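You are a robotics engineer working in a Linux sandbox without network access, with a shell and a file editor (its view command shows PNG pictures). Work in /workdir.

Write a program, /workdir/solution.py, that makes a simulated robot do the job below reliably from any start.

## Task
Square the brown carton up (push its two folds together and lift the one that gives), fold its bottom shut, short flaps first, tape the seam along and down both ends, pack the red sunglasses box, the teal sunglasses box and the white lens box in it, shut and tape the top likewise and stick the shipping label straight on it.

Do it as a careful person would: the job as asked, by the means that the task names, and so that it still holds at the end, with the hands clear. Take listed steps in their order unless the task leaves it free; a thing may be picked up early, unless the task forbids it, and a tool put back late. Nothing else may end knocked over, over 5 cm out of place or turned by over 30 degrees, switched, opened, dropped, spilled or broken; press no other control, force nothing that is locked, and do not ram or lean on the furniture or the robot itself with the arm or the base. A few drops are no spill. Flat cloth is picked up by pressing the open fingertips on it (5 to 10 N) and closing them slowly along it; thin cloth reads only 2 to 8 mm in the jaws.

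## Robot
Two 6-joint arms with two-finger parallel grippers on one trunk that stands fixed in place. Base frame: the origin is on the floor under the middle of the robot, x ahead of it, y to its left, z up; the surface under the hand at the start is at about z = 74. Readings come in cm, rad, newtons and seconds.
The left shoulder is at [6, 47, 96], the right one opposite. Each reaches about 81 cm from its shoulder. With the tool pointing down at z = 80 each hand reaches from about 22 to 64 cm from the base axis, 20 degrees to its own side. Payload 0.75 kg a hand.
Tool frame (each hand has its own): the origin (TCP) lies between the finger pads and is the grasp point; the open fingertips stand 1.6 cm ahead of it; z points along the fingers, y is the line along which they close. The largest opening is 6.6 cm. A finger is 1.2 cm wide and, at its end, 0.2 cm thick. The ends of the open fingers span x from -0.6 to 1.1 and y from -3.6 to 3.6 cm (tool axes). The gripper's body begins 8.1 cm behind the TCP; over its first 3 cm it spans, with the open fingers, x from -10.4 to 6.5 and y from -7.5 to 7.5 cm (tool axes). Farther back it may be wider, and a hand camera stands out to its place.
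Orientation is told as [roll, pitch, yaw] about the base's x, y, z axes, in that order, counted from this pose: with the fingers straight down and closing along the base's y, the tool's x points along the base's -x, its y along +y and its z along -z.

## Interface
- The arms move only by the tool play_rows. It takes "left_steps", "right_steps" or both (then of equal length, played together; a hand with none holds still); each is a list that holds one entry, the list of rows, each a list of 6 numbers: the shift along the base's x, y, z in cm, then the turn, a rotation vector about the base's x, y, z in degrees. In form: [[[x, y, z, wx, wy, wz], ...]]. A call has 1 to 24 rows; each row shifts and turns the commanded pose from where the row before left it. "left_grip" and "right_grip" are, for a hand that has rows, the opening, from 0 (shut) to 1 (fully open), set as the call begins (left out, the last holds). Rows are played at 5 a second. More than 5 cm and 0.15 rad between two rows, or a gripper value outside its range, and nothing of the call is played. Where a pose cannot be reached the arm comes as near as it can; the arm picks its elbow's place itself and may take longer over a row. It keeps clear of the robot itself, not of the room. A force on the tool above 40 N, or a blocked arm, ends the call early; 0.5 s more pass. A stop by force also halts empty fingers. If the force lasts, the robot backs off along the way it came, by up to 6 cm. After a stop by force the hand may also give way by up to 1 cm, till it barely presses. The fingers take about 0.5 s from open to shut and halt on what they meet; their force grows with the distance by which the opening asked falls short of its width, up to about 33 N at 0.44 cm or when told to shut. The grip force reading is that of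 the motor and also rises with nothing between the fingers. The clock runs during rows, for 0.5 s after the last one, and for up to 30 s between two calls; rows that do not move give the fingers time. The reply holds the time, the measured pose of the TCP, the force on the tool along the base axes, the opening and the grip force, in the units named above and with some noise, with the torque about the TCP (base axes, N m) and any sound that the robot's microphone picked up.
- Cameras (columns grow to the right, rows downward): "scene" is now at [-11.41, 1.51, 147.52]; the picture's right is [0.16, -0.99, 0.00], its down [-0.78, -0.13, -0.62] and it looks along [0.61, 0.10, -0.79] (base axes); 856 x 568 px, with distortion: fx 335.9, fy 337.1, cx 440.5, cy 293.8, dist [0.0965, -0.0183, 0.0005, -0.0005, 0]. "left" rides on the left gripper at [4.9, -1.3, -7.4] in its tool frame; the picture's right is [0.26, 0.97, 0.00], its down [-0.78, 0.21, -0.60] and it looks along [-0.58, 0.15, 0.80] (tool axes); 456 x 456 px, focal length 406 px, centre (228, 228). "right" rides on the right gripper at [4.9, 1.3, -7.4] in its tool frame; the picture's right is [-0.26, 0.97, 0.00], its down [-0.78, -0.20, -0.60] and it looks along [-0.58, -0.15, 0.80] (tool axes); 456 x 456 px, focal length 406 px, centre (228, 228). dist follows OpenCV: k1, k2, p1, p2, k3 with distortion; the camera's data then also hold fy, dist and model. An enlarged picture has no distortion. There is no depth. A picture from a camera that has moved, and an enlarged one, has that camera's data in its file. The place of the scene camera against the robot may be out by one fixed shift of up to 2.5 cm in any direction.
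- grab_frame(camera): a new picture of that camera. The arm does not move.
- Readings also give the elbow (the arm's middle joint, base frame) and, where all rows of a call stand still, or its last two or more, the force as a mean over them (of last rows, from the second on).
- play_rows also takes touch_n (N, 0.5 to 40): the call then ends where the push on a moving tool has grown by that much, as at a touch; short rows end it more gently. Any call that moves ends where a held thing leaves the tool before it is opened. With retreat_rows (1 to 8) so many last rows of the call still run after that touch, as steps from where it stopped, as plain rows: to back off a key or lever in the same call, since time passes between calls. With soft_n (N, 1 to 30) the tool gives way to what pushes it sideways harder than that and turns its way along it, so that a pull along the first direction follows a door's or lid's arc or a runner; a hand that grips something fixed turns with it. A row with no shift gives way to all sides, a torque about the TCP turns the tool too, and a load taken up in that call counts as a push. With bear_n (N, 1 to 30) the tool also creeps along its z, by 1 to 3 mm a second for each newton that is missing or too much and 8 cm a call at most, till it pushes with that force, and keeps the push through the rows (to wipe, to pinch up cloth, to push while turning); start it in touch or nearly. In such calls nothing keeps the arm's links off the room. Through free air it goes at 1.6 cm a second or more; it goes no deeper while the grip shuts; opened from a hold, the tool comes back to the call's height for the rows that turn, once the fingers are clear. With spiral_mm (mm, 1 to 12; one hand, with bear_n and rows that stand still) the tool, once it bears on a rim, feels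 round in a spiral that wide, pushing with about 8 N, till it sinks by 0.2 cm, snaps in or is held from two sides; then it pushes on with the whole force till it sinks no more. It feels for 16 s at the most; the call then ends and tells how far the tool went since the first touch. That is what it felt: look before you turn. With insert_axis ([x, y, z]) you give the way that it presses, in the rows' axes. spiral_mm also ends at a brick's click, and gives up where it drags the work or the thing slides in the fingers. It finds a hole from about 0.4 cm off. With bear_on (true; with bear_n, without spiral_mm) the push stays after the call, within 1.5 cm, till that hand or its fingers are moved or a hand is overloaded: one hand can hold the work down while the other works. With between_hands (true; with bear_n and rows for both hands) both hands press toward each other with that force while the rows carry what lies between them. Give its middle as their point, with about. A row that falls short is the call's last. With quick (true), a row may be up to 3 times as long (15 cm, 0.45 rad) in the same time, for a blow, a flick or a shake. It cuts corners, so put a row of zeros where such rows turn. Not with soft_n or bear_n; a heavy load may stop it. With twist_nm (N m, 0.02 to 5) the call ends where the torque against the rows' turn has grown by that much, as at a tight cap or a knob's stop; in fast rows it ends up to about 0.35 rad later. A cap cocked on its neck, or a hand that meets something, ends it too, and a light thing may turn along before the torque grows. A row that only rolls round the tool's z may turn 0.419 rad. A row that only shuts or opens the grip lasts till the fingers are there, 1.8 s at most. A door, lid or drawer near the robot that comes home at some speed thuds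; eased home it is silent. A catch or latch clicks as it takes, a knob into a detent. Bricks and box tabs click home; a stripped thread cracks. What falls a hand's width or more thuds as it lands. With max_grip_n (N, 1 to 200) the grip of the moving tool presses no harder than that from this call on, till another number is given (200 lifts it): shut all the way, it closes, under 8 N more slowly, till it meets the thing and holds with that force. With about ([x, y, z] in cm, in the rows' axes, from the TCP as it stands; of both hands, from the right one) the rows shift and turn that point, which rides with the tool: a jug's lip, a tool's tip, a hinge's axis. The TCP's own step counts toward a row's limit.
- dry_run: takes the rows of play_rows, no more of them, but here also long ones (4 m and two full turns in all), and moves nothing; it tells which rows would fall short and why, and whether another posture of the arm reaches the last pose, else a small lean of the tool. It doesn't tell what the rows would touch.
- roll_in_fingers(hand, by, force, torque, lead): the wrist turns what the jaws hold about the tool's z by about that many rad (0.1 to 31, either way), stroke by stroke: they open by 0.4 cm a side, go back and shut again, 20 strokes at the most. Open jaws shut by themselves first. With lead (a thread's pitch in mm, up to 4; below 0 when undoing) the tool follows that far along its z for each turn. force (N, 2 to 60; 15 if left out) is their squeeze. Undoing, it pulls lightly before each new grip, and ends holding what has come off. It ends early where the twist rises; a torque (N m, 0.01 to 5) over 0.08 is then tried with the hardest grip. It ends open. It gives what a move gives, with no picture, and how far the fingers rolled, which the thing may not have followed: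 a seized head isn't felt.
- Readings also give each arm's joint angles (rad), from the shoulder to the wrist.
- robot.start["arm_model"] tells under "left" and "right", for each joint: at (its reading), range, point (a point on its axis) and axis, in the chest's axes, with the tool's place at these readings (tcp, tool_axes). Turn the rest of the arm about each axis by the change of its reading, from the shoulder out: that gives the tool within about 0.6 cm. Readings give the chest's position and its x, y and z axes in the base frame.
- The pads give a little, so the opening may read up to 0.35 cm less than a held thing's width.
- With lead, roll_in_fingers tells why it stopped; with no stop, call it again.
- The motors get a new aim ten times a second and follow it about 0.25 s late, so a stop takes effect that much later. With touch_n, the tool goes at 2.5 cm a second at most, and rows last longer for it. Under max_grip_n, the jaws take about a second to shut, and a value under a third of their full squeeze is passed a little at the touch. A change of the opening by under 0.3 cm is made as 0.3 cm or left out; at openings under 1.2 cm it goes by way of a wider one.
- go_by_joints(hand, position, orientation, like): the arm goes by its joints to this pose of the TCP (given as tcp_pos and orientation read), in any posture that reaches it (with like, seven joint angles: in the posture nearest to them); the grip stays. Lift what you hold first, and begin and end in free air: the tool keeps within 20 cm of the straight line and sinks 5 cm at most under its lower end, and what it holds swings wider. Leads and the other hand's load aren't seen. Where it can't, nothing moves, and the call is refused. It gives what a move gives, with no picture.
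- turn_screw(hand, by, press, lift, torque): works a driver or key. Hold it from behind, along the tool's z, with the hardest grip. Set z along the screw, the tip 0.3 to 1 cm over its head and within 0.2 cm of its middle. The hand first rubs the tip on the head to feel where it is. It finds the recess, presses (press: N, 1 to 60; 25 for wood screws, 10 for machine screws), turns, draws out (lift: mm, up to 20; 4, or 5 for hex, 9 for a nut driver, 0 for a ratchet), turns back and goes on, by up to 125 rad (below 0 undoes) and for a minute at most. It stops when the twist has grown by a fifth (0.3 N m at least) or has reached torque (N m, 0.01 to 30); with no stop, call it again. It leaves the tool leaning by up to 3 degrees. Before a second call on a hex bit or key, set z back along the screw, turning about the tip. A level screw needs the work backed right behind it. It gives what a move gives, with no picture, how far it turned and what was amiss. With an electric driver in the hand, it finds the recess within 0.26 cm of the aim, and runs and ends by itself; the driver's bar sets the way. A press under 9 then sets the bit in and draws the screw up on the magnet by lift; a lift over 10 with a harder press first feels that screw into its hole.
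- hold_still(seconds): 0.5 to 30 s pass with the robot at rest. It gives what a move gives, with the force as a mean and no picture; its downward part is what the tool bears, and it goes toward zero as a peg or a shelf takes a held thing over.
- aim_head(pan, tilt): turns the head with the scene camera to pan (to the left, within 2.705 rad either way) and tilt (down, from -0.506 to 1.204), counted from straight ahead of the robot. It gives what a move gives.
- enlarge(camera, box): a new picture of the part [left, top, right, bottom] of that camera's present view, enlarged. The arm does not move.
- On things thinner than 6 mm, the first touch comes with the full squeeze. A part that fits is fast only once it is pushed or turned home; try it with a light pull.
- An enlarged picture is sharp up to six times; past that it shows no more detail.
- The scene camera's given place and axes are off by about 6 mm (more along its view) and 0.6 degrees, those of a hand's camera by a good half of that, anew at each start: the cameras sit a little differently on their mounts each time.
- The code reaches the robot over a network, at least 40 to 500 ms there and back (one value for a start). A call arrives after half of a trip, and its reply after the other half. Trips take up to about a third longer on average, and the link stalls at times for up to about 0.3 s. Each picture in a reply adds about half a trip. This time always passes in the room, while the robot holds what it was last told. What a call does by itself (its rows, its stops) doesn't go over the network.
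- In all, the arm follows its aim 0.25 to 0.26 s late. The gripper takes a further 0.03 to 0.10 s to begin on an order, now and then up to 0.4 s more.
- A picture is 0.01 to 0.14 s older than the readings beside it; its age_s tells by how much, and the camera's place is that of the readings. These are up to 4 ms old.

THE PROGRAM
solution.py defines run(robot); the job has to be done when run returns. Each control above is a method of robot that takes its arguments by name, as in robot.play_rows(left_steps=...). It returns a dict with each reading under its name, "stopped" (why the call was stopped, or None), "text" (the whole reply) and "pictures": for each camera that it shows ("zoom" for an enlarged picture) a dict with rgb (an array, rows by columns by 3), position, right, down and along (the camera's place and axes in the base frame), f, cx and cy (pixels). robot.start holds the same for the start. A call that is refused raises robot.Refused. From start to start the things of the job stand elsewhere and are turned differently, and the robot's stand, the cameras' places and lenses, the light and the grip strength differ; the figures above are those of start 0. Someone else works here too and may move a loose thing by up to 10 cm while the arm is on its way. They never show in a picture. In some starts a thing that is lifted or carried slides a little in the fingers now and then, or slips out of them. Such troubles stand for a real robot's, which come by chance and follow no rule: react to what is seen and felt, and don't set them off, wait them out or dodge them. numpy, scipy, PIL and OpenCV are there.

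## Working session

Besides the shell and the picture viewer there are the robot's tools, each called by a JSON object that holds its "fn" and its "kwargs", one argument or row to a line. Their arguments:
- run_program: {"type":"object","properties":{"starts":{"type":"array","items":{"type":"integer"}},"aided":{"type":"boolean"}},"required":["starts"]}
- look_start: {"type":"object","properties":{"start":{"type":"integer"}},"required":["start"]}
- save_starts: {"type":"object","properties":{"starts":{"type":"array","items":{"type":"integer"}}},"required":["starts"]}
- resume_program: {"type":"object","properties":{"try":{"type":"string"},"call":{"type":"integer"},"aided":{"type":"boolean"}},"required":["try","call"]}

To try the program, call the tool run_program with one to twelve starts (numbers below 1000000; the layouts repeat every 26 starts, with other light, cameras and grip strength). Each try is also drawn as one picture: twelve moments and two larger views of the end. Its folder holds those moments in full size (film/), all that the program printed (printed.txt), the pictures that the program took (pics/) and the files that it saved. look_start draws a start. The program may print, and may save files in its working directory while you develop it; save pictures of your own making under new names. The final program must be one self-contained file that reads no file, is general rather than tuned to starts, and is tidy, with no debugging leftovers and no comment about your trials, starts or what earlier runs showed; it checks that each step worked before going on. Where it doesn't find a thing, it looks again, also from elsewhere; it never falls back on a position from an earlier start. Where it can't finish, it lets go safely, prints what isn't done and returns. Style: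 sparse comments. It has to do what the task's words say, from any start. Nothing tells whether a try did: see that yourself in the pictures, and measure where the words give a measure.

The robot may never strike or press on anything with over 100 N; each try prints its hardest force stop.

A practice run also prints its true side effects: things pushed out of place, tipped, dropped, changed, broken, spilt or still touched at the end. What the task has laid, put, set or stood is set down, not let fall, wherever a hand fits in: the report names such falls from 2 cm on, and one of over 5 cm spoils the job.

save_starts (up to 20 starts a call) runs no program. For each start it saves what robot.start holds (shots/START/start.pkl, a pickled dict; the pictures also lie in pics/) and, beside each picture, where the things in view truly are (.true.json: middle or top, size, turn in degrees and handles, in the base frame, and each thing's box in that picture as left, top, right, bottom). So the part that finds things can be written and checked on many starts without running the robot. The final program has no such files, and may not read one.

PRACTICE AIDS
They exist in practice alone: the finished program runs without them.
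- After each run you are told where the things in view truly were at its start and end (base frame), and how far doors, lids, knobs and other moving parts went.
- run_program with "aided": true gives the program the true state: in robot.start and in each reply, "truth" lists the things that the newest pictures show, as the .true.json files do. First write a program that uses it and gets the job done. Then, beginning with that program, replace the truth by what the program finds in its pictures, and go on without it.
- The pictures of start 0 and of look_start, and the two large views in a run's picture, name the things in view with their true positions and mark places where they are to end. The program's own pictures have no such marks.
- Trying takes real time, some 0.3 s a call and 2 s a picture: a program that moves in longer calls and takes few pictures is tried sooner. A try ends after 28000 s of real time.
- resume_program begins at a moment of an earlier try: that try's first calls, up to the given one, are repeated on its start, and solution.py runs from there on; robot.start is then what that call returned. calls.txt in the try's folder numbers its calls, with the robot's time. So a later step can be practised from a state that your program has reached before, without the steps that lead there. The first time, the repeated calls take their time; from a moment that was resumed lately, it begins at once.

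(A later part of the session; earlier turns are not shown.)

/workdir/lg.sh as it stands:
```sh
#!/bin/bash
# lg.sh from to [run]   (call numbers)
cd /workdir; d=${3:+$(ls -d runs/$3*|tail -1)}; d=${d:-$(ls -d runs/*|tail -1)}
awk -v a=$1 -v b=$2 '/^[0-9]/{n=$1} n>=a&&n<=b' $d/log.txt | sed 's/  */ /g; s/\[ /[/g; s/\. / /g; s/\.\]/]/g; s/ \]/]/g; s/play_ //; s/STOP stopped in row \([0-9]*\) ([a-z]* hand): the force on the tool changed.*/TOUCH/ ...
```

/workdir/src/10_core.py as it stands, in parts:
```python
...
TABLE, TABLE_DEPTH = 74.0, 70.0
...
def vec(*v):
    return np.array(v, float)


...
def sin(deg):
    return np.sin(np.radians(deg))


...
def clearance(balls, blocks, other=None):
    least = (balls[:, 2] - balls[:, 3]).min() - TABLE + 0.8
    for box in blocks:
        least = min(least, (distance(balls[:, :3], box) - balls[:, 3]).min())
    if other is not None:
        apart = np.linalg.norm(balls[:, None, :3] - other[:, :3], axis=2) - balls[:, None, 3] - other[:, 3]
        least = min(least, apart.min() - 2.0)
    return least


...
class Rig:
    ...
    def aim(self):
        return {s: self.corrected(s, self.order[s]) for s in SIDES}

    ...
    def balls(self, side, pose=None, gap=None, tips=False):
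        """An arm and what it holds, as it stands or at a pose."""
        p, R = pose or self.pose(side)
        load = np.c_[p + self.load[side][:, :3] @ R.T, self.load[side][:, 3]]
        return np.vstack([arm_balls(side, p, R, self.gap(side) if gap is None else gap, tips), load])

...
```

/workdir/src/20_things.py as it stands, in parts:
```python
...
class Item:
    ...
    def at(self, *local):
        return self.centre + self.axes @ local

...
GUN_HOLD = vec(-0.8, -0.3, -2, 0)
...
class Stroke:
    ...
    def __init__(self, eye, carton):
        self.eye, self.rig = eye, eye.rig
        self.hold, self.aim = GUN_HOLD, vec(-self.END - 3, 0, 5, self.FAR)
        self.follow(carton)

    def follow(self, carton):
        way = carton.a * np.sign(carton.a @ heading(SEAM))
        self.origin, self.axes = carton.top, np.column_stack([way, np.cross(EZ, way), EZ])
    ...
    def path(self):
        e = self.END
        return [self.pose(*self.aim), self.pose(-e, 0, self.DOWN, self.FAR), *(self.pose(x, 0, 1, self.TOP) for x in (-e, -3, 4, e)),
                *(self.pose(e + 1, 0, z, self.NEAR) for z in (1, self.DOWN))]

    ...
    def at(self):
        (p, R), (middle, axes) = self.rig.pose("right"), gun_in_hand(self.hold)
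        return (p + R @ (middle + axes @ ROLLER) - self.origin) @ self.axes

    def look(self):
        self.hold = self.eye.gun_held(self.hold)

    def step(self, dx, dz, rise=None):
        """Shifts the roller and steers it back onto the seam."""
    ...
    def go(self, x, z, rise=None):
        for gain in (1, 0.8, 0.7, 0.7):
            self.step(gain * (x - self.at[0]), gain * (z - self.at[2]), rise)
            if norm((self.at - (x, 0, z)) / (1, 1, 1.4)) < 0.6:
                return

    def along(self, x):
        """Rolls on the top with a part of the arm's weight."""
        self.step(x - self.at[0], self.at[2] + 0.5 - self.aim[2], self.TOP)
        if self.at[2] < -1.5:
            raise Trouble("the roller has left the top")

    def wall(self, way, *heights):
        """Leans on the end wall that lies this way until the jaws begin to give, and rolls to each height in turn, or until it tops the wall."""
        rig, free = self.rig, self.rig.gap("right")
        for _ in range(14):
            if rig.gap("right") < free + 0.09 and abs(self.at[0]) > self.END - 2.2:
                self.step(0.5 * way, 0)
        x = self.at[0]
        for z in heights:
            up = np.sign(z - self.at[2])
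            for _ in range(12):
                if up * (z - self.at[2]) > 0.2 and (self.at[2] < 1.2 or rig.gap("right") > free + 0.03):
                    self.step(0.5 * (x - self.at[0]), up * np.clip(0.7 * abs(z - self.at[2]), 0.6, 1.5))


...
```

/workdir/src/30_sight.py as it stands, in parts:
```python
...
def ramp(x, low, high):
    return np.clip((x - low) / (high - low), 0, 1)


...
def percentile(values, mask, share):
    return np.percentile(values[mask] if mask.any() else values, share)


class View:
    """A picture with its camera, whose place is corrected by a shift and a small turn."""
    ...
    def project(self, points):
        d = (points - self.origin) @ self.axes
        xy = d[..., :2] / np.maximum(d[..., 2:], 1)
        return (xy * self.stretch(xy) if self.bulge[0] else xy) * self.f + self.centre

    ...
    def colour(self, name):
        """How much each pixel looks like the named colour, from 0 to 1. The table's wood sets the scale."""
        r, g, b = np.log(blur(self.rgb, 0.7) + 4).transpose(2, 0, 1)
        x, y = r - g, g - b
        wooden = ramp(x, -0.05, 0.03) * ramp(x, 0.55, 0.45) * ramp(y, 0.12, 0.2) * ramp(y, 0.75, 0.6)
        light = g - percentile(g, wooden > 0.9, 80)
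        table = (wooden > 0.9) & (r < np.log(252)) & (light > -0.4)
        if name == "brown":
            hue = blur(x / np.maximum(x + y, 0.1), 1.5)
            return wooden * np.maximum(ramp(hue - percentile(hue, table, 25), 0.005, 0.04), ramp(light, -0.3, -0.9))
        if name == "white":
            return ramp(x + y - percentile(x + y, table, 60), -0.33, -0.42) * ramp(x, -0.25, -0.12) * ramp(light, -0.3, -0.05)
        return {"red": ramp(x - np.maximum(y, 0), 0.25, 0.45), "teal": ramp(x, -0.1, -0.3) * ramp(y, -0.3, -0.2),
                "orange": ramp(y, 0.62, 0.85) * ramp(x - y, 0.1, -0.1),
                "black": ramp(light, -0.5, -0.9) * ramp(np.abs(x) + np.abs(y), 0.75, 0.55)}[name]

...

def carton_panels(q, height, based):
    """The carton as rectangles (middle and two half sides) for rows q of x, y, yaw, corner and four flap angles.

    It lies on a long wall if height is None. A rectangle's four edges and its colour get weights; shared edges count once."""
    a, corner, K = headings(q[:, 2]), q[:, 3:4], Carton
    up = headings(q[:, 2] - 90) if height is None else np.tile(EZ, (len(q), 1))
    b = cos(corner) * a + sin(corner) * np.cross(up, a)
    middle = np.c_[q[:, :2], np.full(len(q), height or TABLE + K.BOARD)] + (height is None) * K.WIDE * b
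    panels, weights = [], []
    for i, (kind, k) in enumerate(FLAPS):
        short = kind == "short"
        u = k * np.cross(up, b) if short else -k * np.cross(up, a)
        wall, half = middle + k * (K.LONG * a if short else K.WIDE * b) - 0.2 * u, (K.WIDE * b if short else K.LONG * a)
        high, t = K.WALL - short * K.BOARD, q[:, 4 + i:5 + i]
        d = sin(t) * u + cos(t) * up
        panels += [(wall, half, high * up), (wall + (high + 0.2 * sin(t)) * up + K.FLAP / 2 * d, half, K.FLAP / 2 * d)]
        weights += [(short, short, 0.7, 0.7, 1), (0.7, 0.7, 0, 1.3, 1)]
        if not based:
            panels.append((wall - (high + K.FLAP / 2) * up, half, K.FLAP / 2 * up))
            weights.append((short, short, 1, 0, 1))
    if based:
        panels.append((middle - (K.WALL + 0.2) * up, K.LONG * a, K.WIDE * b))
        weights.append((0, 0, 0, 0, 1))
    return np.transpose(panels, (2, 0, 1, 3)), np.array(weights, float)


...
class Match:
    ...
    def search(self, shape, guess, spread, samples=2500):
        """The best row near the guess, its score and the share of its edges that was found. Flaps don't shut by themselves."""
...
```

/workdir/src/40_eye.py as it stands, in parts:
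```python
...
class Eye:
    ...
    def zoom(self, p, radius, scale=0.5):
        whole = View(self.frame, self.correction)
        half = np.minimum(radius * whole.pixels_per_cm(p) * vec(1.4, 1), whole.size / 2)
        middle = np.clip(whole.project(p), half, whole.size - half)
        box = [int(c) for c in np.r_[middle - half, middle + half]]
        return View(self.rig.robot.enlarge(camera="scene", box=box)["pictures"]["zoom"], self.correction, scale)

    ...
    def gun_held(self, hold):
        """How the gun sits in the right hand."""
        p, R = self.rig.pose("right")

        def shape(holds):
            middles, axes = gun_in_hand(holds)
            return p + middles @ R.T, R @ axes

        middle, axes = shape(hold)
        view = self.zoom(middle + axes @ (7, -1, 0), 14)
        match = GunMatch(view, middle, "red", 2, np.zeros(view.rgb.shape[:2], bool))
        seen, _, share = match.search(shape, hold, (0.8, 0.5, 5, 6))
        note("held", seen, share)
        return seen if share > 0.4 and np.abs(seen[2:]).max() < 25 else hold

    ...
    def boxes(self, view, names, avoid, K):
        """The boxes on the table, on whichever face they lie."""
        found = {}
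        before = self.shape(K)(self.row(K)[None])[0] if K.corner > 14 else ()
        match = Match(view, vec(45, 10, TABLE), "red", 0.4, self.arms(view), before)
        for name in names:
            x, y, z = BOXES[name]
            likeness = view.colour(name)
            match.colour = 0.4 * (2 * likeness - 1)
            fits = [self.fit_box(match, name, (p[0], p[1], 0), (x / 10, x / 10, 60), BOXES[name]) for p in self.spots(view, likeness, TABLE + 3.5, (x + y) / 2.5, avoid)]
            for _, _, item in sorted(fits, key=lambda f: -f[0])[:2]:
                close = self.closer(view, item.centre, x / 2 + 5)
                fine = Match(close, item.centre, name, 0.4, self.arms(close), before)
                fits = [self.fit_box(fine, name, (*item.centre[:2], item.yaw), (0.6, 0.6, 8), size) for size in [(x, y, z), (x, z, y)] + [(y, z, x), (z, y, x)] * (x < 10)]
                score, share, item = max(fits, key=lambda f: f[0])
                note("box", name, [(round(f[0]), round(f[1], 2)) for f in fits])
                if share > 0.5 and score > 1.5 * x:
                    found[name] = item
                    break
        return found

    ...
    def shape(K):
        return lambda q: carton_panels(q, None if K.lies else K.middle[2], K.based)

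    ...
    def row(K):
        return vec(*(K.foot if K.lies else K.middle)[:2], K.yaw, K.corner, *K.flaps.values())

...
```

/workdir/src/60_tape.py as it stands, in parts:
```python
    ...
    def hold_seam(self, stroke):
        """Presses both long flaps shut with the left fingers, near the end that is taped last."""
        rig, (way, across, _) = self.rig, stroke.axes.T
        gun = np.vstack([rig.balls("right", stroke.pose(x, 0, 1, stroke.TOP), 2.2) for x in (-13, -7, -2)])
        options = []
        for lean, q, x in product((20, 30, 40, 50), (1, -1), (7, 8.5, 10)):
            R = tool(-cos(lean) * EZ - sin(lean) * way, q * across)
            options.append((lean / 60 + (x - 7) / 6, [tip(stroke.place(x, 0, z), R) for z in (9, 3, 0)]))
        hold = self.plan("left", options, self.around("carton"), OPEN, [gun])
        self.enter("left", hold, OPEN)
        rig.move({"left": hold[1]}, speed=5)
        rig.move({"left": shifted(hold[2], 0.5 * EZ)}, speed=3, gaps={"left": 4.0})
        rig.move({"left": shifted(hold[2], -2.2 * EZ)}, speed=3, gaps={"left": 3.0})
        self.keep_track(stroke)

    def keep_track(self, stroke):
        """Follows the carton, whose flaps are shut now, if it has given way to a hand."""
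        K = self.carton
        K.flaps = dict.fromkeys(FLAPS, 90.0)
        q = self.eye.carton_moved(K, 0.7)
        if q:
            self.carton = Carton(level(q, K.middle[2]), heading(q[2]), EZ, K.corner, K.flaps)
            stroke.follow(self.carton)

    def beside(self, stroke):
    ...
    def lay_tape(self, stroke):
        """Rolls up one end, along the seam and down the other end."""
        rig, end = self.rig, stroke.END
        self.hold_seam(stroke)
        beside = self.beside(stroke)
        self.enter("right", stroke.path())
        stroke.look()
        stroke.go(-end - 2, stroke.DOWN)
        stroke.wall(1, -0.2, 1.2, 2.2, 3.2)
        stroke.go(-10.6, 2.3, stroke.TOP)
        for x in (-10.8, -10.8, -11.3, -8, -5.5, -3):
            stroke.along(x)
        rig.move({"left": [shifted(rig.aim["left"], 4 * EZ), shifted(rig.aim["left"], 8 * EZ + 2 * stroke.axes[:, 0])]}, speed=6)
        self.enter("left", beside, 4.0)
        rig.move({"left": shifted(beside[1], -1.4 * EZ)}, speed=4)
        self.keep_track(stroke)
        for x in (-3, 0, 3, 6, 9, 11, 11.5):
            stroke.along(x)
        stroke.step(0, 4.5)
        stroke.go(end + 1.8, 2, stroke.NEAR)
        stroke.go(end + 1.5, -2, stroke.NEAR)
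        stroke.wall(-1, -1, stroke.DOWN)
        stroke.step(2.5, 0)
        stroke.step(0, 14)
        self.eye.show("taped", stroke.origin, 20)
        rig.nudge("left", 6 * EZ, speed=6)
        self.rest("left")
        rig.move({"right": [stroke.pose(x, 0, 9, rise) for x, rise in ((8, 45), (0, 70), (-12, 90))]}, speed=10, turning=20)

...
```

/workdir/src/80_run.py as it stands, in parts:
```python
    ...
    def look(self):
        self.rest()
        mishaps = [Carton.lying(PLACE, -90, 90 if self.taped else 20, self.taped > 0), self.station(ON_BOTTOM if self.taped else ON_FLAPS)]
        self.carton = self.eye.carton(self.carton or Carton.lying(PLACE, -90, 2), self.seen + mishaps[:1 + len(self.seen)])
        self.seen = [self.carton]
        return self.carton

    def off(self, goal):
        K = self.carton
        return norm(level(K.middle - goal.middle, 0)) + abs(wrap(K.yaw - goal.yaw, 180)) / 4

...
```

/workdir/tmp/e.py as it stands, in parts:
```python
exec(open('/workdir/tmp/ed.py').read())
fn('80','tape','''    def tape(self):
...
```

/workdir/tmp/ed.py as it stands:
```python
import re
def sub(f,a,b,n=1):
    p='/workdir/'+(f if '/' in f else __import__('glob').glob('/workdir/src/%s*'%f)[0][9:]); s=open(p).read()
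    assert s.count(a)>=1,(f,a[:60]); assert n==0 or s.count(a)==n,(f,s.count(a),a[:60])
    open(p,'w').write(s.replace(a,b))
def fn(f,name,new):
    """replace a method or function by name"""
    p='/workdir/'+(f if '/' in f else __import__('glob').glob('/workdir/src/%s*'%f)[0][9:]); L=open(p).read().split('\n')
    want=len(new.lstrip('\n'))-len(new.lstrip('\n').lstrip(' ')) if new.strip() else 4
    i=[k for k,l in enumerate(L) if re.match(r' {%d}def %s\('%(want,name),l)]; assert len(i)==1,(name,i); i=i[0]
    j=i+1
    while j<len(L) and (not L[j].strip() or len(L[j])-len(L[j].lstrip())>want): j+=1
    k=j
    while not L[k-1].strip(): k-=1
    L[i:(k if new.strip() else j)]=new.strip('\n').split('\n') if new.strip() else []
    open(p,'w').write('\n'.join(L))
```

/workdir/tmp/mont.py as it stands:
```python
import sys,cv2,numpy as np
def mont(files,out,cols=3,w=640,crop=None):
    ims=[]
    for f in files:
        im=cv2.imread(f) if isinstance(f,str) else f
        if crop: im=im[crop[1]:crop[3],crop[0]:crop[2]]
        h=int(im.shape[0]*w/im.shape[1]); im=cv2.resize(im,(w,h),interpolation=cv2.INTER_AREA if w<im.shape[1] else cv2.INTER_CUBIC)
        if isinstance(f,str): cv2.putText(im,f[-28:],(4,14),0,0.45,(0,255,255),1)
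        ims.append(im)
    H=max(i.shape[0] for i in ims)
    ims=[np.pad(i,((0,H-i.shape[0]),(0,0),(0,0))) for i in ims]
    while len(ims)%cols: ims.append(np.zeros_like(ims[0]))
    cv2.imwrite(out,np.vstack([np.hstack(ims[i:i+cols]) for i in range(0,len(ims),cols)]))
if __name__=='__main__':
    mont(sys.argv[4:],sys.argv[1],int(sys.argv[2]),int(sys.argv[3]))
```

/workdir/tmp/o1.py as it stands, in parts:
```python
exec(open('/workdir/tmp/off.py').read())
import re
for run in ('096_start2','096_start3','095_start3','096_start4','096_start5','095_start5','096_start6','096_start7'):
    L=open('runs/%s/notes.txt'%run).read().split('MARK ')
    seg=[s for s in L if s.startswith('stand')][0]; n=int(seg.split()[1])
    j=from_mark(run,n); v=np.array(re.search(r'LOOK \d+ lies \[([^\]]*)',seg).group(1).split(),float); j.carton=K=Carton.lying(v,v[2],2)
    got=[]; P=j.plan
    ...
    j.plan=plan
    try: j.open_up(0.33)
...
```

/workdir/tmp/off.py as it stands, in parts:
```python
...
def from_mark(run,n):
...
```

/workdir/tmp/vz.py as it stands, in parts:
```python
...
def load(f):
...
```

```bash
cd /workdir && grep -n -A28 "MARK tape 543" runs/096_start7/notes.txt | cut -c1-150 | grep -v "plan"; W=120 ./lg.sh 568 604 096_start7
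```

```text
172:   MARK tape 543 t=1221
173-   carton 124 0.52
174-   LOOK 546 z88 [ 33.1  -8.8 -35.5  88.6  90.   90.   90.   90. ] | truth None None {}
175-   tape [1 1 1 1 0 0 0 0 0 0 0 0 0 0]
176-   gun [ 42.26 -53.34  17.19] [ 52.74 -47.11  79.8 ] 19.03101459461628
178-   reach [-0.38  0.11 -0.31]
179-   gap gun 2.18
181-   moved? brown [ 0.23 -0.17  1.43] 65 65
183-   held [-0.73 -0.49  1.37 -0.05] 0.6837055323709123
184-   held [-0.52 -0.55  0.86 -1.27] 0.7069433530372737
185-   held [-0.02 -0.52  3.89  9.  ] 0.4378831389373769
186-   held [-0.74 -0.55  1.33 -0.51] 0.7603640681409387
187-   held [ 0.74 -0.75  2.9   5.15] 0.3847827995586108
188-   held [-0.84 -0.43  1.18  0.03] 0.696245720390297
189-   held [-0.76 -0.55  1.16 -0.26] 0.6865844418290113
190-   held [-1.23 -0.64  2.43  1.56] 0.5740708477852505
191-   TROUBLE 604 the roller has left the top
192-   MARK tape 620 t=1369
193-   carton 115 0.52
194-   LOOK 623 z88 [ 32.6  -4.7 -21.4  88.6  90.   90.   90.   90. ] | truth None None {}
195-   tape [1 1 1 1 0 0 0 0 0 0 0 0 0 0]
196-   pair 2.0 [(0, 0, 1), (-45, 0, 1)]
197-   moved? brown [ 0.47 -0.19  0.47] 70 64
198-   show clasp 0 640
199-   show clasp 1 642
200-   show clasp 2 644
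568 R d[-3 8.5 7.4] tip[53.1 -21 114] F[-6 -2 -8] g2.2 
569 enlar {camera: scene} 
570 R d[-0.7 0.5 -9.4] tip[52.5 -20.6 103.7] F[4 1 -4] g2.2 
571 R d[0.2 0.5 0.6] tip[52.5 -20.2 104.4] F[-2 0 -5] g2.2 
572 R d[-0.2 0.5 -0] tip[52.2 -19.7 104.4] F[-1 1 -6] g2.2 
573 R d[-0.3 0.4 -0] tip[52 -19.2 104.4] F[-0 -1 -5] g2.2 
574 R d[-0.4 0.3 -0] tip[51.7 -18.8 104.3] F[4 0 -3] g2.2 
575 R d[-0.4 0.3 -0] tip[51.4 -18.5 103.8] F[5 1 -3] g2.2 
576 R d[-0.4 0.3 -0] tip[51.1 -18.2 103.6] F[6 2 -4] g2.2 
577 R d[-0.4 0.3 -0] tip[50.9 -18.1 103.5] F[6 1 -2] g2.2 
578 R d[-0.4 0.3 -0] tip[50.5 -17.7 103.5] F[7 1 -3] g2.2 
579 R d[-0.4 0.3 -0] tip[50.2 -17.4 103.5] F[7 1 -3] g2.2 
580 R d[-0.4 0.3 -0] tip[49.9 -17.3 103.7] F[8 1 -3] g2.2 
581 R d[-0.4 0.3 -0] tip[49.7 -17.2 103.8] F[9 -1 -3] g2.2 
582 R d[-0.4 0.3 -0] tip[49.3 -17 103.7] F[9 0 -2] g2.2 
583 R d[-0.4 0.3 -0] tip[49.1 -16.8 103.8] F[10 0 -4] g2.2 
584 R d[-0.4 0.3 -0] tip[48.7 -16.6 103.9] F[10 1 -2] g2.2 
585 R d[-0 -0 1.5] tip[48.6 -16.5 104.6] F[6 -2 -6] g2.2 
586 R d[0.1 -0 1.5] tip[48.6 -16.4 106.3] F[4 -2 -7] g2.2 
587 R d[0.2 -0.1 1.5] tip[48.5 -16.3 108.2] F[1 -2 -6] g2.2 
588 R d[0.2 -0.3 1.4] tip[48.5 -16.3 109.9] F[0 -0 -6] g2.2 
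589 R d[0.2 -0.3 0.6] tip[48.6 -16.7 110.9] F[-2 -2 -6] g2.2 
590 R d[0.2 -0.2 0.6] tip[48.5 -16.7 111.6] F[-3 -1 -5] g2.2 
591 R d[-5.4 3.7 1.8] tip[43.9 -12.8 112.6] F[4 4 -2] g2.2 
592 enlar {camera: scene} 
593 R d[0.4 -0.3 0.3] tip[44.1 -13 112.6] F[2 2 -3] g2.2 
594 enlar {camera: scene} 
595 R d[-1.9 0.7 -0.4] tip[42.2 -12.6 112.2] F[0 -0 -5] g2.2 
596 enlar {camera: scene} 
597 R d[2.7 -1.3 1.2] tip[44.5 -14 114.3] F[-2 -1 -6] g2.2 
598 enlar {camera: scene} 
599 R d[-0.6 0.7 -1.7] tip[44.3 -13.2 112.7] F[3 2 -2] g2.2 
600 enlar {camera: scene} 
601 R d[-0.5 0 -1.6] tip[44.2 -13.5 111.1] F[6 1 0] g2.2 
602 enlar {camera: scene} 
603 R d[-0 0.2 -1.6] tip[44.2 -13.4 109.3] F[5 2 -2] g2.2 
604 enlar {camera: scene} 
```

```bash
cd /workdir && for r in "096_start6 440 470" "096_start4 500 530" "096_start7 490 515"; do set -- $r; echo == $1; awk -v a=$2 -v b=$3 '/^[0-9]/{n=$1} n>=a&&n<=b' runs/$1/log.txt | grep " R d" | sed 's/  */ /g; s/\[ /[/g; s/\. / /g; s/\.\]/]/g; s/ \]/]/g; s/play_ //; s/ R d//; s/tip//' | tr '\n' ';' | cut -c1-1500; echo; done; grep -h -i "grip" runs/096_start7/*.txt | head -3 | cut -c1-200
```

```text
== 096_start6
440[-0.4 0.3 0] [53.9 -27.3 103.5] F[2 0 -4] g2.2 ;441[-0.4 0.4 0] [53.6 -26.9 102.9] F[4 0 -3] g2.2 ;442[-0.3 0.4 0] [53.4 -26.7 102.6] F[6 -0 -4] g2.2 ;443[-0.3 0.4 0] [53.3 -26.6 102.5] F[7 -1 -3] g2.2 ;444[-0.3 0.4 0] [53.1 -26.3 102.6] F[7 -2 -4] g2.2 ;445[-0.3 0.4 0] [52.8 -26 102.5] F[7 -2 -3] g2.2 ;446[-0.3 0.4 0] [52.5 -25.8 102.6] F[8 -2 -4] g2.2 ;447[-0.3 0.4 0] [52.2 -25.5 102.6] F[8 -2 -3] g2.2 ;448[-0.3 0.4 0] [51.9 -25 102.6] F[7 -2 -3] g2.3 ;449[0 0 1.5] [51.8 -25 103.4] F[3 -3 -7] g2.3 ;450[0.2 0.1 1.5] [52 -24.8 105.3] F[2 -3 -6] g2.3 ;451[-0 -0.1 1.5] [52 -24.8 106.7] F[2 -3 -6] g2.3 ;452[0 -0.1 1.5] [52 -24.8 108.4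] F[3 -2 -7] g2.3 ;453[-0 -0.1 0.9] [52 -24.8 109.4] F[2 -3 -7] g2.3 ;454[-0 -0.1 0.6] [52 -24.8 110.3] F[1 -2 -4] g2.3 ;455[-0 -0.2 0.6] [51.8 -24.9 110.9] F[0 0 -5] g2.3 ;456[0.2 -0.2 0.7] [51.7 -24.9 111.8] F[-2 0 -7] g2.2 ;457[-5.4 5.4 1.5] [46.9 -19.4 113.1] F[4 2 -3] g2.2 ;459[-0 -0.5 0.4] [46.8 -19.7 113.5] F[4 2 -2] g2.2 ;461[0.2 -0.1 -1.9] [46.8 -19.9 112.5] F[3 3 2] g2.2 ;463[-0.4 0.2 -1.1] [46.4 -20.2 112.5] F[3 -0 7] g2.2 ;465[-0.1 -0.1 -0] [46.4 -20.3 112.5] F[4 -0 7] g2.2 ;467[-2.6 2.2 -0] [43.8 -18.1 112.5] F[4 1 7] g2.2 ;469[-1.7 1.7 0] [42.2 -16.4 112.5] F[3 2 5] g2.2 ;

== 096_start4
500[-0.4 0.3 0] [53 -25 103.2] F[8 -3 -3] g2.2 ;501[-0.4 0.3 0] [52.6 -24.7 103.2] F[8 -2 -3] g2.2 ;502[-0.3 0.4 0] [52.3 -24.4 103.3] F[8 -3 -3] g2.2 ;503[-0.3 0.4 0] [52.1 -24.1 103.3] F[9 -4 -4] g2.3 ;504[0 -0 1.5] [51.9 -24.1 103.8] F[4 -3 -8] g2.3 ;505[0.3 0.1 1.5] [52.1 -24 105.7] F[3 -4 -7] g2.3 ;506[0.2 -0.1 1.5] [52.3 -23.8 107.3] F[3 -3 -7] g2.3 ;507[0.1 -0.2 1.3] [52.3 -23.8 108.5] F[2 -3 -6] g2.3 ;508[0.1 -0.2 0.6] [52.4 -23.9 109.2] F[2 -3 -7] g2.3 ;509[0.1 -0.2 0.9] [52.4 -24.1 110.1] F[1 -2 -6] g2.3 ;510[0.1 -0.2 0.6] [52.4 -24 110.8] F[0 -1 -6] g2.3 ;511[0.2 -0.3 0.6] [52.4 -24.1 111.6] F[-2 -0 -7] g2.2 ;512[-5.1 5 1.3] [47.8 -19.2 113] F[3 2 -2] g2.2 ;514[-0.1 -0.6 -0.1] [47.2 -20.1 113] F[-2 -2 -7] g2.2 ;516[0.4 0.3 -0.4] [47.3 -19.9 113.3] F[-2 -1 -6] g2.2 ;518[0 0.3 -0.4] [47.4 -19.5 113.7] F[-0 0 -3] g2.2 ;520[-0.1 -0.2 -0.4] [47.3 -19.6 113.1] F[1 2 -2] g2.2 ;522[0 -0.3 -0.5] [47.7 -19.9 112.3] F[3 2 -0] g2.2 ;524[-0.3 0.4 -0.8] [47.8 -20 111.7] F[5 -1 4] g2.2 ;526[-2.7 2.7 -0.5] [45.6 -17.9 111.6] F[8 -2 2] g2.3 ;528[-2.6 3.5 -0.1] [41.9 -13.7 112.1] F[2 -2 4] g2.4 ;530[-2.4 3 1.2] [39.6 -10.1 112.8] F[2 1 5] g2.3 ;

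== 096_start7
490[-1.1 3.2 3.3] [55.7 -26.4 114.1] F[-4 -1 -6] g2.2 ;492[-0.2 0.3 -10] [55.7 -26.1 103.2] F[4 -0 -2] g2.2 ;493[-0.2 0.7 0.9] [55.3 -25.4 103.4] F[-2 -1 -6] g2.2 ;494[0.3 0.2 0.6] [55.5 -25.2 104.6] F[-3 -1 -6] g2.2 ;495[-0.3 0.4 -0] [55.3 -24.8 104.6] F[0 0 -4] g2.2 ;496[-0.4 0.3 -0] [55.2 -24.4 104.3] F[5 1 -4] g2.2 ;497[-0.5 0.2 -0] [54.7 -24.2 103.9] F[6 1 -3] g2.2 ;498[-0.4 0.3 -0] [54.4 -23.8 103.9] F[6 2 -4] g2.2 ;499[-0.4 0.3 -0] [54 -23.6 103.9] F[6 0 -3] g2.2 ;500[-0.4 0.3 -0] [53.7 -23.4 104] F[5 0 -3] g2.2 ;501[-0.4 0.3 -0] [53.5 -23.3 104] F[6 -1 -3] g2.2 ;502[-0.4 0.4 -0] [53.2 -23.1 104.1] F[8 -1 -3] g2.2 ;503[-0.4 0.4 -0] [53 -23 104.1] F[8 -2 -2] g2.2 ;504[-0.3 0.4 -0] [52.7 -22.8 104.2] F[8 -1 -3] g2.2 ;505[-0.3 0.4 -0] [52.4 -22.4 104.2] F[8 -2 -2] g2.2 ;506[-0.4 0.4 -0] [52.1 -22.1 104.1] F[9 -2 -3] g2.2 ;507[-0.4 0.3 -0] [51.8 -21.9 104.2] F[9 -3 -4] g2.3 ;508[-0 0 1.5] [51.6 -21.8 105.1] F[4 -3 -7] g2.3 ;509[0.1 0 1.5] [51.7 -21.7 106.7] F[3 -4 -7] g2.3 ;510[0.1 -0 1.5] [51.7 -21.6 108.6] F[2 -4 -6] g2.3 ;511[0 -0.1 1.1] [51.7 -21.6 109.9] F[1 -3 -7] g2.3 ;512[-0 -0.2 0.6] [51.7 -21.7 110.5] F[1 -3 -6] g2.3 ;513[0 -0.1 0.7] [51.6 -21.7 111.4] F[0 -2 -5] g2.3 ;514[0.1 -0.2 0.8] [51.2 -21.5 112.3] F[-2 -1 -6] g2.2 ;515[-5 3.8 1] [46.9 -17.5 112.9] F[4 3 -2] g2.2 ;

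6 play_ {'left_grip': 0.0} L d[ 0.  0. -0.] tip[ 27.2  52.1 106.7] F[2. 0. 1.] g0.0 
44 play_ {'right_grip': 0.0} R d[ 0. -0. -0.] tip[ 26.9 -52.1 106.8] F[ 2. -0.  1.] g0.0 
96 play_ {'left_grip': 1.0} L d[ 0.  0. -0.] tip[ 26.4  52.1 106.6] F[-0.  0. -0.] g6.6 
```

```bash
cd /workdir && cat pic.py; python3 pic.py 096_start7 4 390 569 592 594 596 598 600 602 604
```

```text
"""pic.py run call... -> tmp/m.png of the pictures of these calls"""
import sys,glob,os,re
run=sorted(glob.glob('/workdir/runs/%s*'%sys.argv[1]))[-1]
files=sorted(glob.glob(run+'/pics/*.png'),key=lambda f:(int(os.path.basename(f).split('_')[0]),f))
calls=[int(l.split()[0]) for l in open(run+'/log.txt') if re.match(r'\d+ (enlar)',l)]
z=[f for f in files if 'zoom' in f]
m=dict(zip(calls[::-1],z[::-1]))
want=[min((c for c in m if c>=int(a)),default=max(m)) for a in sys.argv[4:]]
print(len(calls),len(z),want)
os.system('python3 /workdir/tmp/mont.py /workdir/tmp/m.png %s %s %s'%(sys.argv[2],sys.argv[3],' '.join(m[c] for c in want)))
131 131 [569, 592, 594, 596, 598, 600, 602, 604]
```

View /workdir/tmp/m.png

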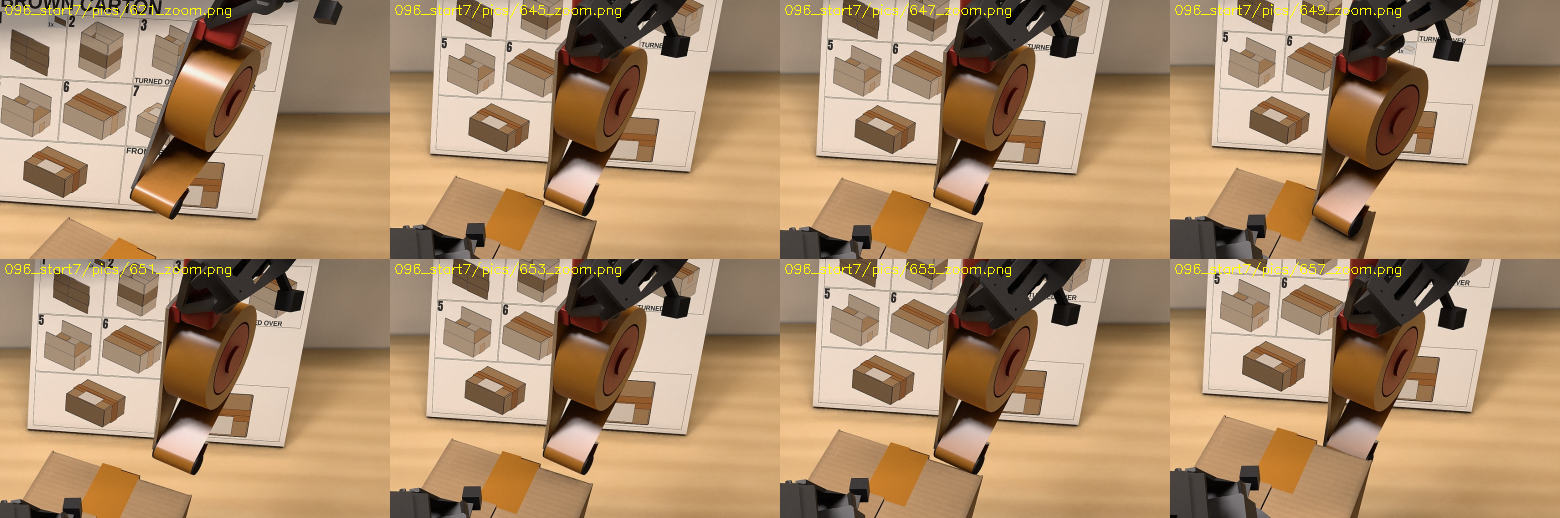

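```bash
cd /workdir && python3 tmp/o1.py 2>&1 | cut -c1-330; for s in 0 2 3 4 5 6 7 8; do grep -m1 -E "LOOK" runs/096_start$s/notes.txt | cut -c1-60; python3 - <<E
exec(open('/workdir/tmp/off.py').read())
import re
ns=sorted(int(re.search(r'mark_(\d+)',f).group(1)) for f in glob.glob('/workdir/runs/096_start$s/mark_*'))
j=from_mark('096_start$s',ns[2]); print('   near',j.near,'edge',j.edge,{k:(v.centre[:2].round(),round(v.yaw)) for k,v in j.items.items()})
E
done 2>&1 | sed 's/array//g; s/  */ /g; s/\.,/,/g; s/\.\]/]/g'
```

```text
096_start2 [  54.2  -14.2 -101.2] slope -0.05 lead h 0.79 z [ 0.6 -0.5 -0.7] x [-0.5  0.5 -0.7] P 0.31 1.48 L 1.22 41.2 -0.14  P 0.18 1.44 P 0.57 1.38 L 1.12 41.1 -0.21  P 0.42 1.25 P 0.7 1.26 L 0.06 40.8 -1.97 
096_start3 [  49.5  -13.2 -100.1] slope -0.14 lead h 0.69 z [ 0.6 -0.2 -0.8] x [-0.7  0.3 -0.6] P 0.21 1.32 L 1.03 41.0 -0.19  P 0.53 1.3 L 1.14 40.9 -0.07  P 0.64 1.26 L 1.08 40.8 -0.11  P 0.67 1.28 L 0.07 40.8 -1.82 
095_start3 [ 47.1 -18.  -91.5] slope -0.12 lead h 0.16 z [ 0.6 -0.2 -0.8] x [-0.3 -0.9 -0. ] P 0.02 1.79 P 0.36 1.78 L 0.67 41.2 -1.12 
096_start4 [  50.3  -12.8 -101.2] slope -0.18 lead h 0.13 z [ 0.6 -0.5 -0.7] x [ 0.1  0.9 -0.5] 
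096_start5 [ 50.8  -6.5 -89.8] slope -0.02 lead h 0.51 z [ 0.5 -0.  -0.8] x [-0.6 -0.7 -0.4] P 0.06 1.59 P 0.07 1.62 P 0.32 1.56 L 1.0 41.1 -0.61  P 0.31 1.64 L 0.8 41.1 -0.89 
095_start5 [ 50.8  -5.7 -89.6] slope -0.02 lead h 0.51 z [ 0.5 -0.  -0.8] x [-0.6 -0.7 -0.4] P 0.08 1.97 P 0.36 1.99 L 0.87 41.2 -1.09 
096_start6 [  49.7    1.9 -100.1] slope -0.18 lead h 0.13 z [ 0.6 -0.5 -0.7] x [ 0.1  0.9 -0.5] P 1.09 0.27 P 0.34 1.52 L 0.5 41.3 -1.08 
096_start7 [  52.7   -3.4 -102.5] slope -0.18 lead h 0.13 z [ 0.6 -0.5 -0.7] x [ 0.1  0.9 -0.5] P 1.17 0.36 P 0.15 1.17 P 0.72 0.71 P 0.7 0.76 P 0.01 1.07 P -0.01 1.13
 LOOK 85 lies [ 41.6 -1.5 -73.7 2. 0. 0. 0. 
 near 24.75 edge 50.5 {'gun': (([ 46, -36]), 2), 'feeder': (([64, 31]), 16), 'teal': (([43, 33]), -87), 'white': (([50, 18]), -20), 'red': (([28, 42]), 90)}
 LOOK 83 lies [ 52.9 -18.7 -100.7 2. 0. 0. 
 near 25.25 edge 36.0 {'gun': (([ 48, -55]), 7), 'feeder': (([66, 11]), 15), 'teal': (([39, 23]), -32), 'white': (([50, -1]), -10), 'red': (([50, 32]), 0)}
 LOOK 82 lies [ 36.6 -19.8 -96.6 2. 0. 0. 0. 
 near 20.25 edge 35.0 {'gun': (([ 47, -56]), -11), 'feeder': (([52, 18]), -11), 'red': (([42, 1]), -11), 'white': (([61, -6]), 80), 'teal': (([31, 31]), 180)}
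 LOOK 81 lies [ 41.4 -22.9 -90.9 2. 0. 0. 0. 
 near 21.25 edge 31.25 {'gun': (([ 48, -63]), 20), 'feeder': (([59, 14]), 17), 'teal': (([42, 17]), -27), 'white': (([54, -1]), -86)}
 LOOK 84 lies [ 50.8 -5.7 -89.9 2. 0. 0. 0. 
 near 30.0 edge 45.5 {'gun': (([ 53, -47]), 11), 'feeder': (([67, 24]), 0), 'teal': (([41, 28]), 39), 'white': (([66, 11]), 39), 'red': (([40, 42]), 0)}
 LOOK 85 lies [ 34.4 -6.9 -93.5 2. 0. 0. 0. 
 near 20.25 edge 45.5 {'gun': (([ 52, -44]), 3), 'feeder': (([58, 27]), -10), 'teal': (([34, 31]), -9), 'white': (([57, 9]), -55), 'red': (([31, 42]), 0)}
 LOOK 87 lies [ 46.4 -9.6 -114.8 2. 0. 0. 
 near 26.0 edge 45.5 {'gun': (([ 48, -47]), 21), 'feeder': (([63, 26]), 13), 'teal': (([43, 31]), 5), 'white': (([58, 10]), 35), 'red': (([36, 42]), 0)}
 LOOK 82 lies [ 34.9 -18.2 -80.7 2. 0. 0. 0. 
 near 24.25 edge 31.0 {'gun': (([ 47, -63]), 25), 'feeder': (([64, 14]), -3), 'red': (([53, 16]), -86), 'teal': (([35, 7]), -69), 'white': (([50, 2]), 4)}
```

```bash
cd /workdir && cat > tmp/e1.py <<'E'
exec(open('/workdir/tmp/ed.py').read())
sub('40',"self.row(K)[None])[0] if","self.row(K)[None])[0][0] if")
sub('40',"seen if share > 0.4 and","seen if share > 0.58 and")
sub('10',"least = (balls[:, 2] - balls[:, 3]).min() - TABLE + 0.8","least = (balls[:, 2] - balls[:, 3] + np.where(balls[:, 3] < 1.5, 0.8, -0.5)).min() - TABLE")
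# stroke
sub('20','''        self.hold, self.aim = GUN_HOLD, vec(-self.END - 3, 0, 5, self.FAR)
        self.follow(carton)

    def follow(self, carton):
''','''        self.hold, self.aim = GUN_HOLD, vec(-self.END - 3, 0, 5, self.FAR)
        self.lay_on(carton)

    def lay_on(self, carton):
''')
sub('20','''        self.hold = self.eye.gun_held(self.hold)
''','''        before = self.at
        self.hold = self.eye.gun_held(self.hold)
        self.aim[:3] += self.at - before

    def follow(self, carton):
        before = self.at
        self.lay_on(carton)
        self.aim[0] += self.at[0] - before[0]
''')
sub('20',"self.step(x - self.at[0], self.at[2] + 0.5 - self.aim[2], self.TOP)","self.step(np.clip(x - self.at[0], -1, 4), self.at[2] + 0.5 - self.aim[2], self.TOP)")
sub('20',"self.END - 2.2:","self.END - 1.8:")
sub('60','''        self.keep_track(stroke)

    def keep_track(self, stroke):''','''
    def keep_track(self):''')
sub('60','''            stroke.follow(self.carton)
''','''        return self.carton
''')
sub('60','''        self.hold_seam(stroke)
''','''        self.hold_seam(stroke)
        stroke.lay_on(self.keep_track())
''')
sub('60','''        stroke.go(-10.6, 2.3, stroke.TOP)
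''','''        stroke.follow(self.keep_track())
        stroke.go(-10.6, 2.3, stroke.TOP)
''')
sub('60','''        self.keep_track(stroke)
''','''        stroke.follow(self.keep_track())
''')
# sealed model
sub('30',"def carton_panels(q, height, based):","def carton_panels(q, height, based, sealed):")
sub('30','''        panels += [(wall, half, high * up), (wall + (high + 0.2 * sin(t)) * up + K.FLAP / 2 * d, half, K.FLAP / 2 * d)]
        weights += [(short, short, 0.7, 0.7, 1), (0.7, 0.7, 0, 1.3, 1)]
''','''        panels.append((wall, half, high * up))
        weights.append((short, short, 0.7, 0 if sealed else 0.7, 1))
        if not sealed:
            panels.append((wall + (high + 0.2 * sin(t)) * up + K.FLAP / 2 * d, half, K.FLAP / 2 * d))
            weights.append((0.7, 0.7, 0, 1.3, 1))
''')
sub('30','''    if based:
''','''    if sealed:
        panels.append((middle + (K.WALL + 0.3) * up, (K.LONG + 0.2) * a, (K.WIDE + 0.2) * b))
        weights.append((1.3, 1.3, 1.3, 1.3, 1))
    if based:
''')
sub('40',"K.middle[2], K.based)","K.middle[2], K.based, K.sealed)")
sub('30',"return wooden * np.maximum(ramp(hue - percentile(hue, table, 25), 0.005, 0.04), ramp(light, -0.3, -0.9))","card = wooden * np.maximum(ramp(hue - percentile(hue, table, 25), 0.005, 0.04), ramp(light, -0.3, -0.9))\n            return np.maximum(card, 0.7 * self.colour(\"orange\"))")
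E
cp -r src /tmp/src_096; python3 tmp/e1.py
cat >> tmp/off.py <<'E'
def shot(run,call,j,scale=0.5):
    import os,re
    d=sorted(glob.glob('/workdir/runs/%s*'%run))[-1]
    z=sorted(glob.glob(d+'/pics/*zoom.png'),key=lambda f:int(os.path.basename(f).split('_')[0]))
    calls=[int(l.split()[0]) for l in open(d+'/log.txt') if re.match(r'\d+ enlar',l)]
    m=dict(zip(calls[::-1],z[::-1])); f=m[min(c for c in m if c>=call)]
    p=json.load(open(f[:-4]+'.json')); p['rgb']=cv2.imread(f)[:,:,::-1].copy(); return View(p,j.eye.correction,scale)
def draw(view,panels,col=(0,255,0)):
    im=view.rgb.astype(np.uint8).copy()
    for m,u,v in panels: cv2.polylines(im,[view.project(np.array([m+u+v,m+u-v,m-u-v,m-u+v])).round().astype(np.int32)],True,col,1)
    return im
E
ls runs/096_start4/pics | tail -3; cat runs/096_start4/pics/$(ls runs/096_start4/pics | grep zoom.json | tail -1) | tr -d ' \n' | cut -c1-400; echo; for s in 4 6 7; do grep -E -A4 "MARK (tape|turn_over)" runs/096_start$s/notes.txt | grep -E "MARK|LOOK|carton|wide" | sed 's/  */ /g' | cut -c1-70 | tr '\n' ';'; echo; done
```

```text
728_zoom.png
729_scene.json
729_scene.png
{"position":[-11.23,-0.02,147.58],"right":[-0.002,-1.0,0.0],"down":[-0.7838,0.0015,-0.621],"along":[0.621,-0.0012,-0.7838],"f":859.7,"cx":389.0,"cy":213.7,"age_s":0.026}

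 MARK tape 462 t=942; carton 172 0.78; LOOK 465 z88 [ 36.3 -13.6 -43.7 88.7 84.6 83.7 51.2 53.7] | truth Non; MARK tape 592 t=1145; carton 80 0.43; wide [(72, 0.4), (75, 0.41), (66, 0.52), (80, 0.47)]; TROUBLE 596 the carton isn't to be seen; MARK tape 607 t=1179; carton 79 0.43; wide [(75, 0.42), (76, 0.42), (66, 0.52), (67, 0.44)]; LOOK 611 z88 [ 35.4 -13. -42.6 88.7 90. 90. 90. 90. ] | truth None No; MARK turn_over 614 t=1189; carton 78 0.43; wide [(73, 0.41), (73, 0.41), (81, 0.56), (89, 0.53)]; LOOK 618 z88 [ 35.5 -13. -42.5 88.7 90. 90. 90. 90. ] | truth None No; MARK turn_over 647 t=1241; carton 152 0.77; LOOK 650 lies [ 44.7 -11.1 -42.8 90. 0. 0. 0. 0. ] | truth None None ; MARK turn_over 664 t=1276; carton 188 0.8; LOOK 669 z79 [ 32.6 -1.3 -65.6 90. 0.2 0.5 0.5 -1.9] | truth None Non; MARK fill 669 t=1283; carton 202 0.86;
 MARK tape 408 t=855; carton 160 0.73; LOOK 411 z88 [ 35.9 -13.9 -44.3 87.4 90.1 88.1 51.7 53.1] | truth Non; MARK tape 535 t=1056; carton 81 0.44; wide [(78, 0.43), (80, 0.43), (48, 0.41), (76, 0.45)]; LOOK 540 z88 [ 36.1 -14.1 -44.5 87.4 90. 90. 90. 90. ] | truth None N; MARK tape 671 t=1276; carton 81 0.44; wide [(79, 0.43), (79, 0.43), (51, 0.43), (77, 0.45)]; LOOK 676 z88 [ 36.4 -14.4 -43.4 87.4 90. 90. 90. 90. ] | truth None N; MARK turn_over 680 t=1292; carton 84 0.45; wide [(80, 0.44), (79, 0.43), (80, 0.54), (87, 0.53)]; LOOK 684 z88 [ 36.3 -14.5 -43.5 87.4 90. 90. 90. 90. ] | truth None N; MARK turn_over 694 t=1327; carton 83 0.45; wide [(80, 0.44), (80, 0.44), (83, 0.57), (88, 0.53)]; LOOK 698 z88 [ 36.3 -14.5 -43.4 87.4 90. 90. 90. 90. ] | truth None N; MARK turn_over 707 t=1358; carton 83 0.45; wide [(80, 0.44), (81, 0.44), (77, 0.55), (88, 0.54)]; LOOK 711 z88 [ 36.3 -14.6 -43.8 87.4 90. 90. 90. 90. ] | truth None N;
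 MARK tape 465 t=1069; carton 164 0.74; LOOK 468 z88 [ 36.4 -13.1 -38.6 88.6 84.3 89.1 52.2 51.4] | truth Non; MARK tape 543 t=1221; carton 124 0.52; LOOK 546 z88 [ 33.1 -8.8 -35.5 88.6 90. 90. 90. 90. ] | truth None No; MARK tape 620 t=1369; carton 115 0.52; LOOK 623 z88 [ 32.6 -4.7 -21.4 88.6 90. 90. 90. 90. ] | truth None No; MARK tape 647 t=1407; carton 140 0.6; LOOK 650 z88 [ 38.5 -16.3 -34.1 88.6 90. 90. 90. 90. ] | truth None N;
```

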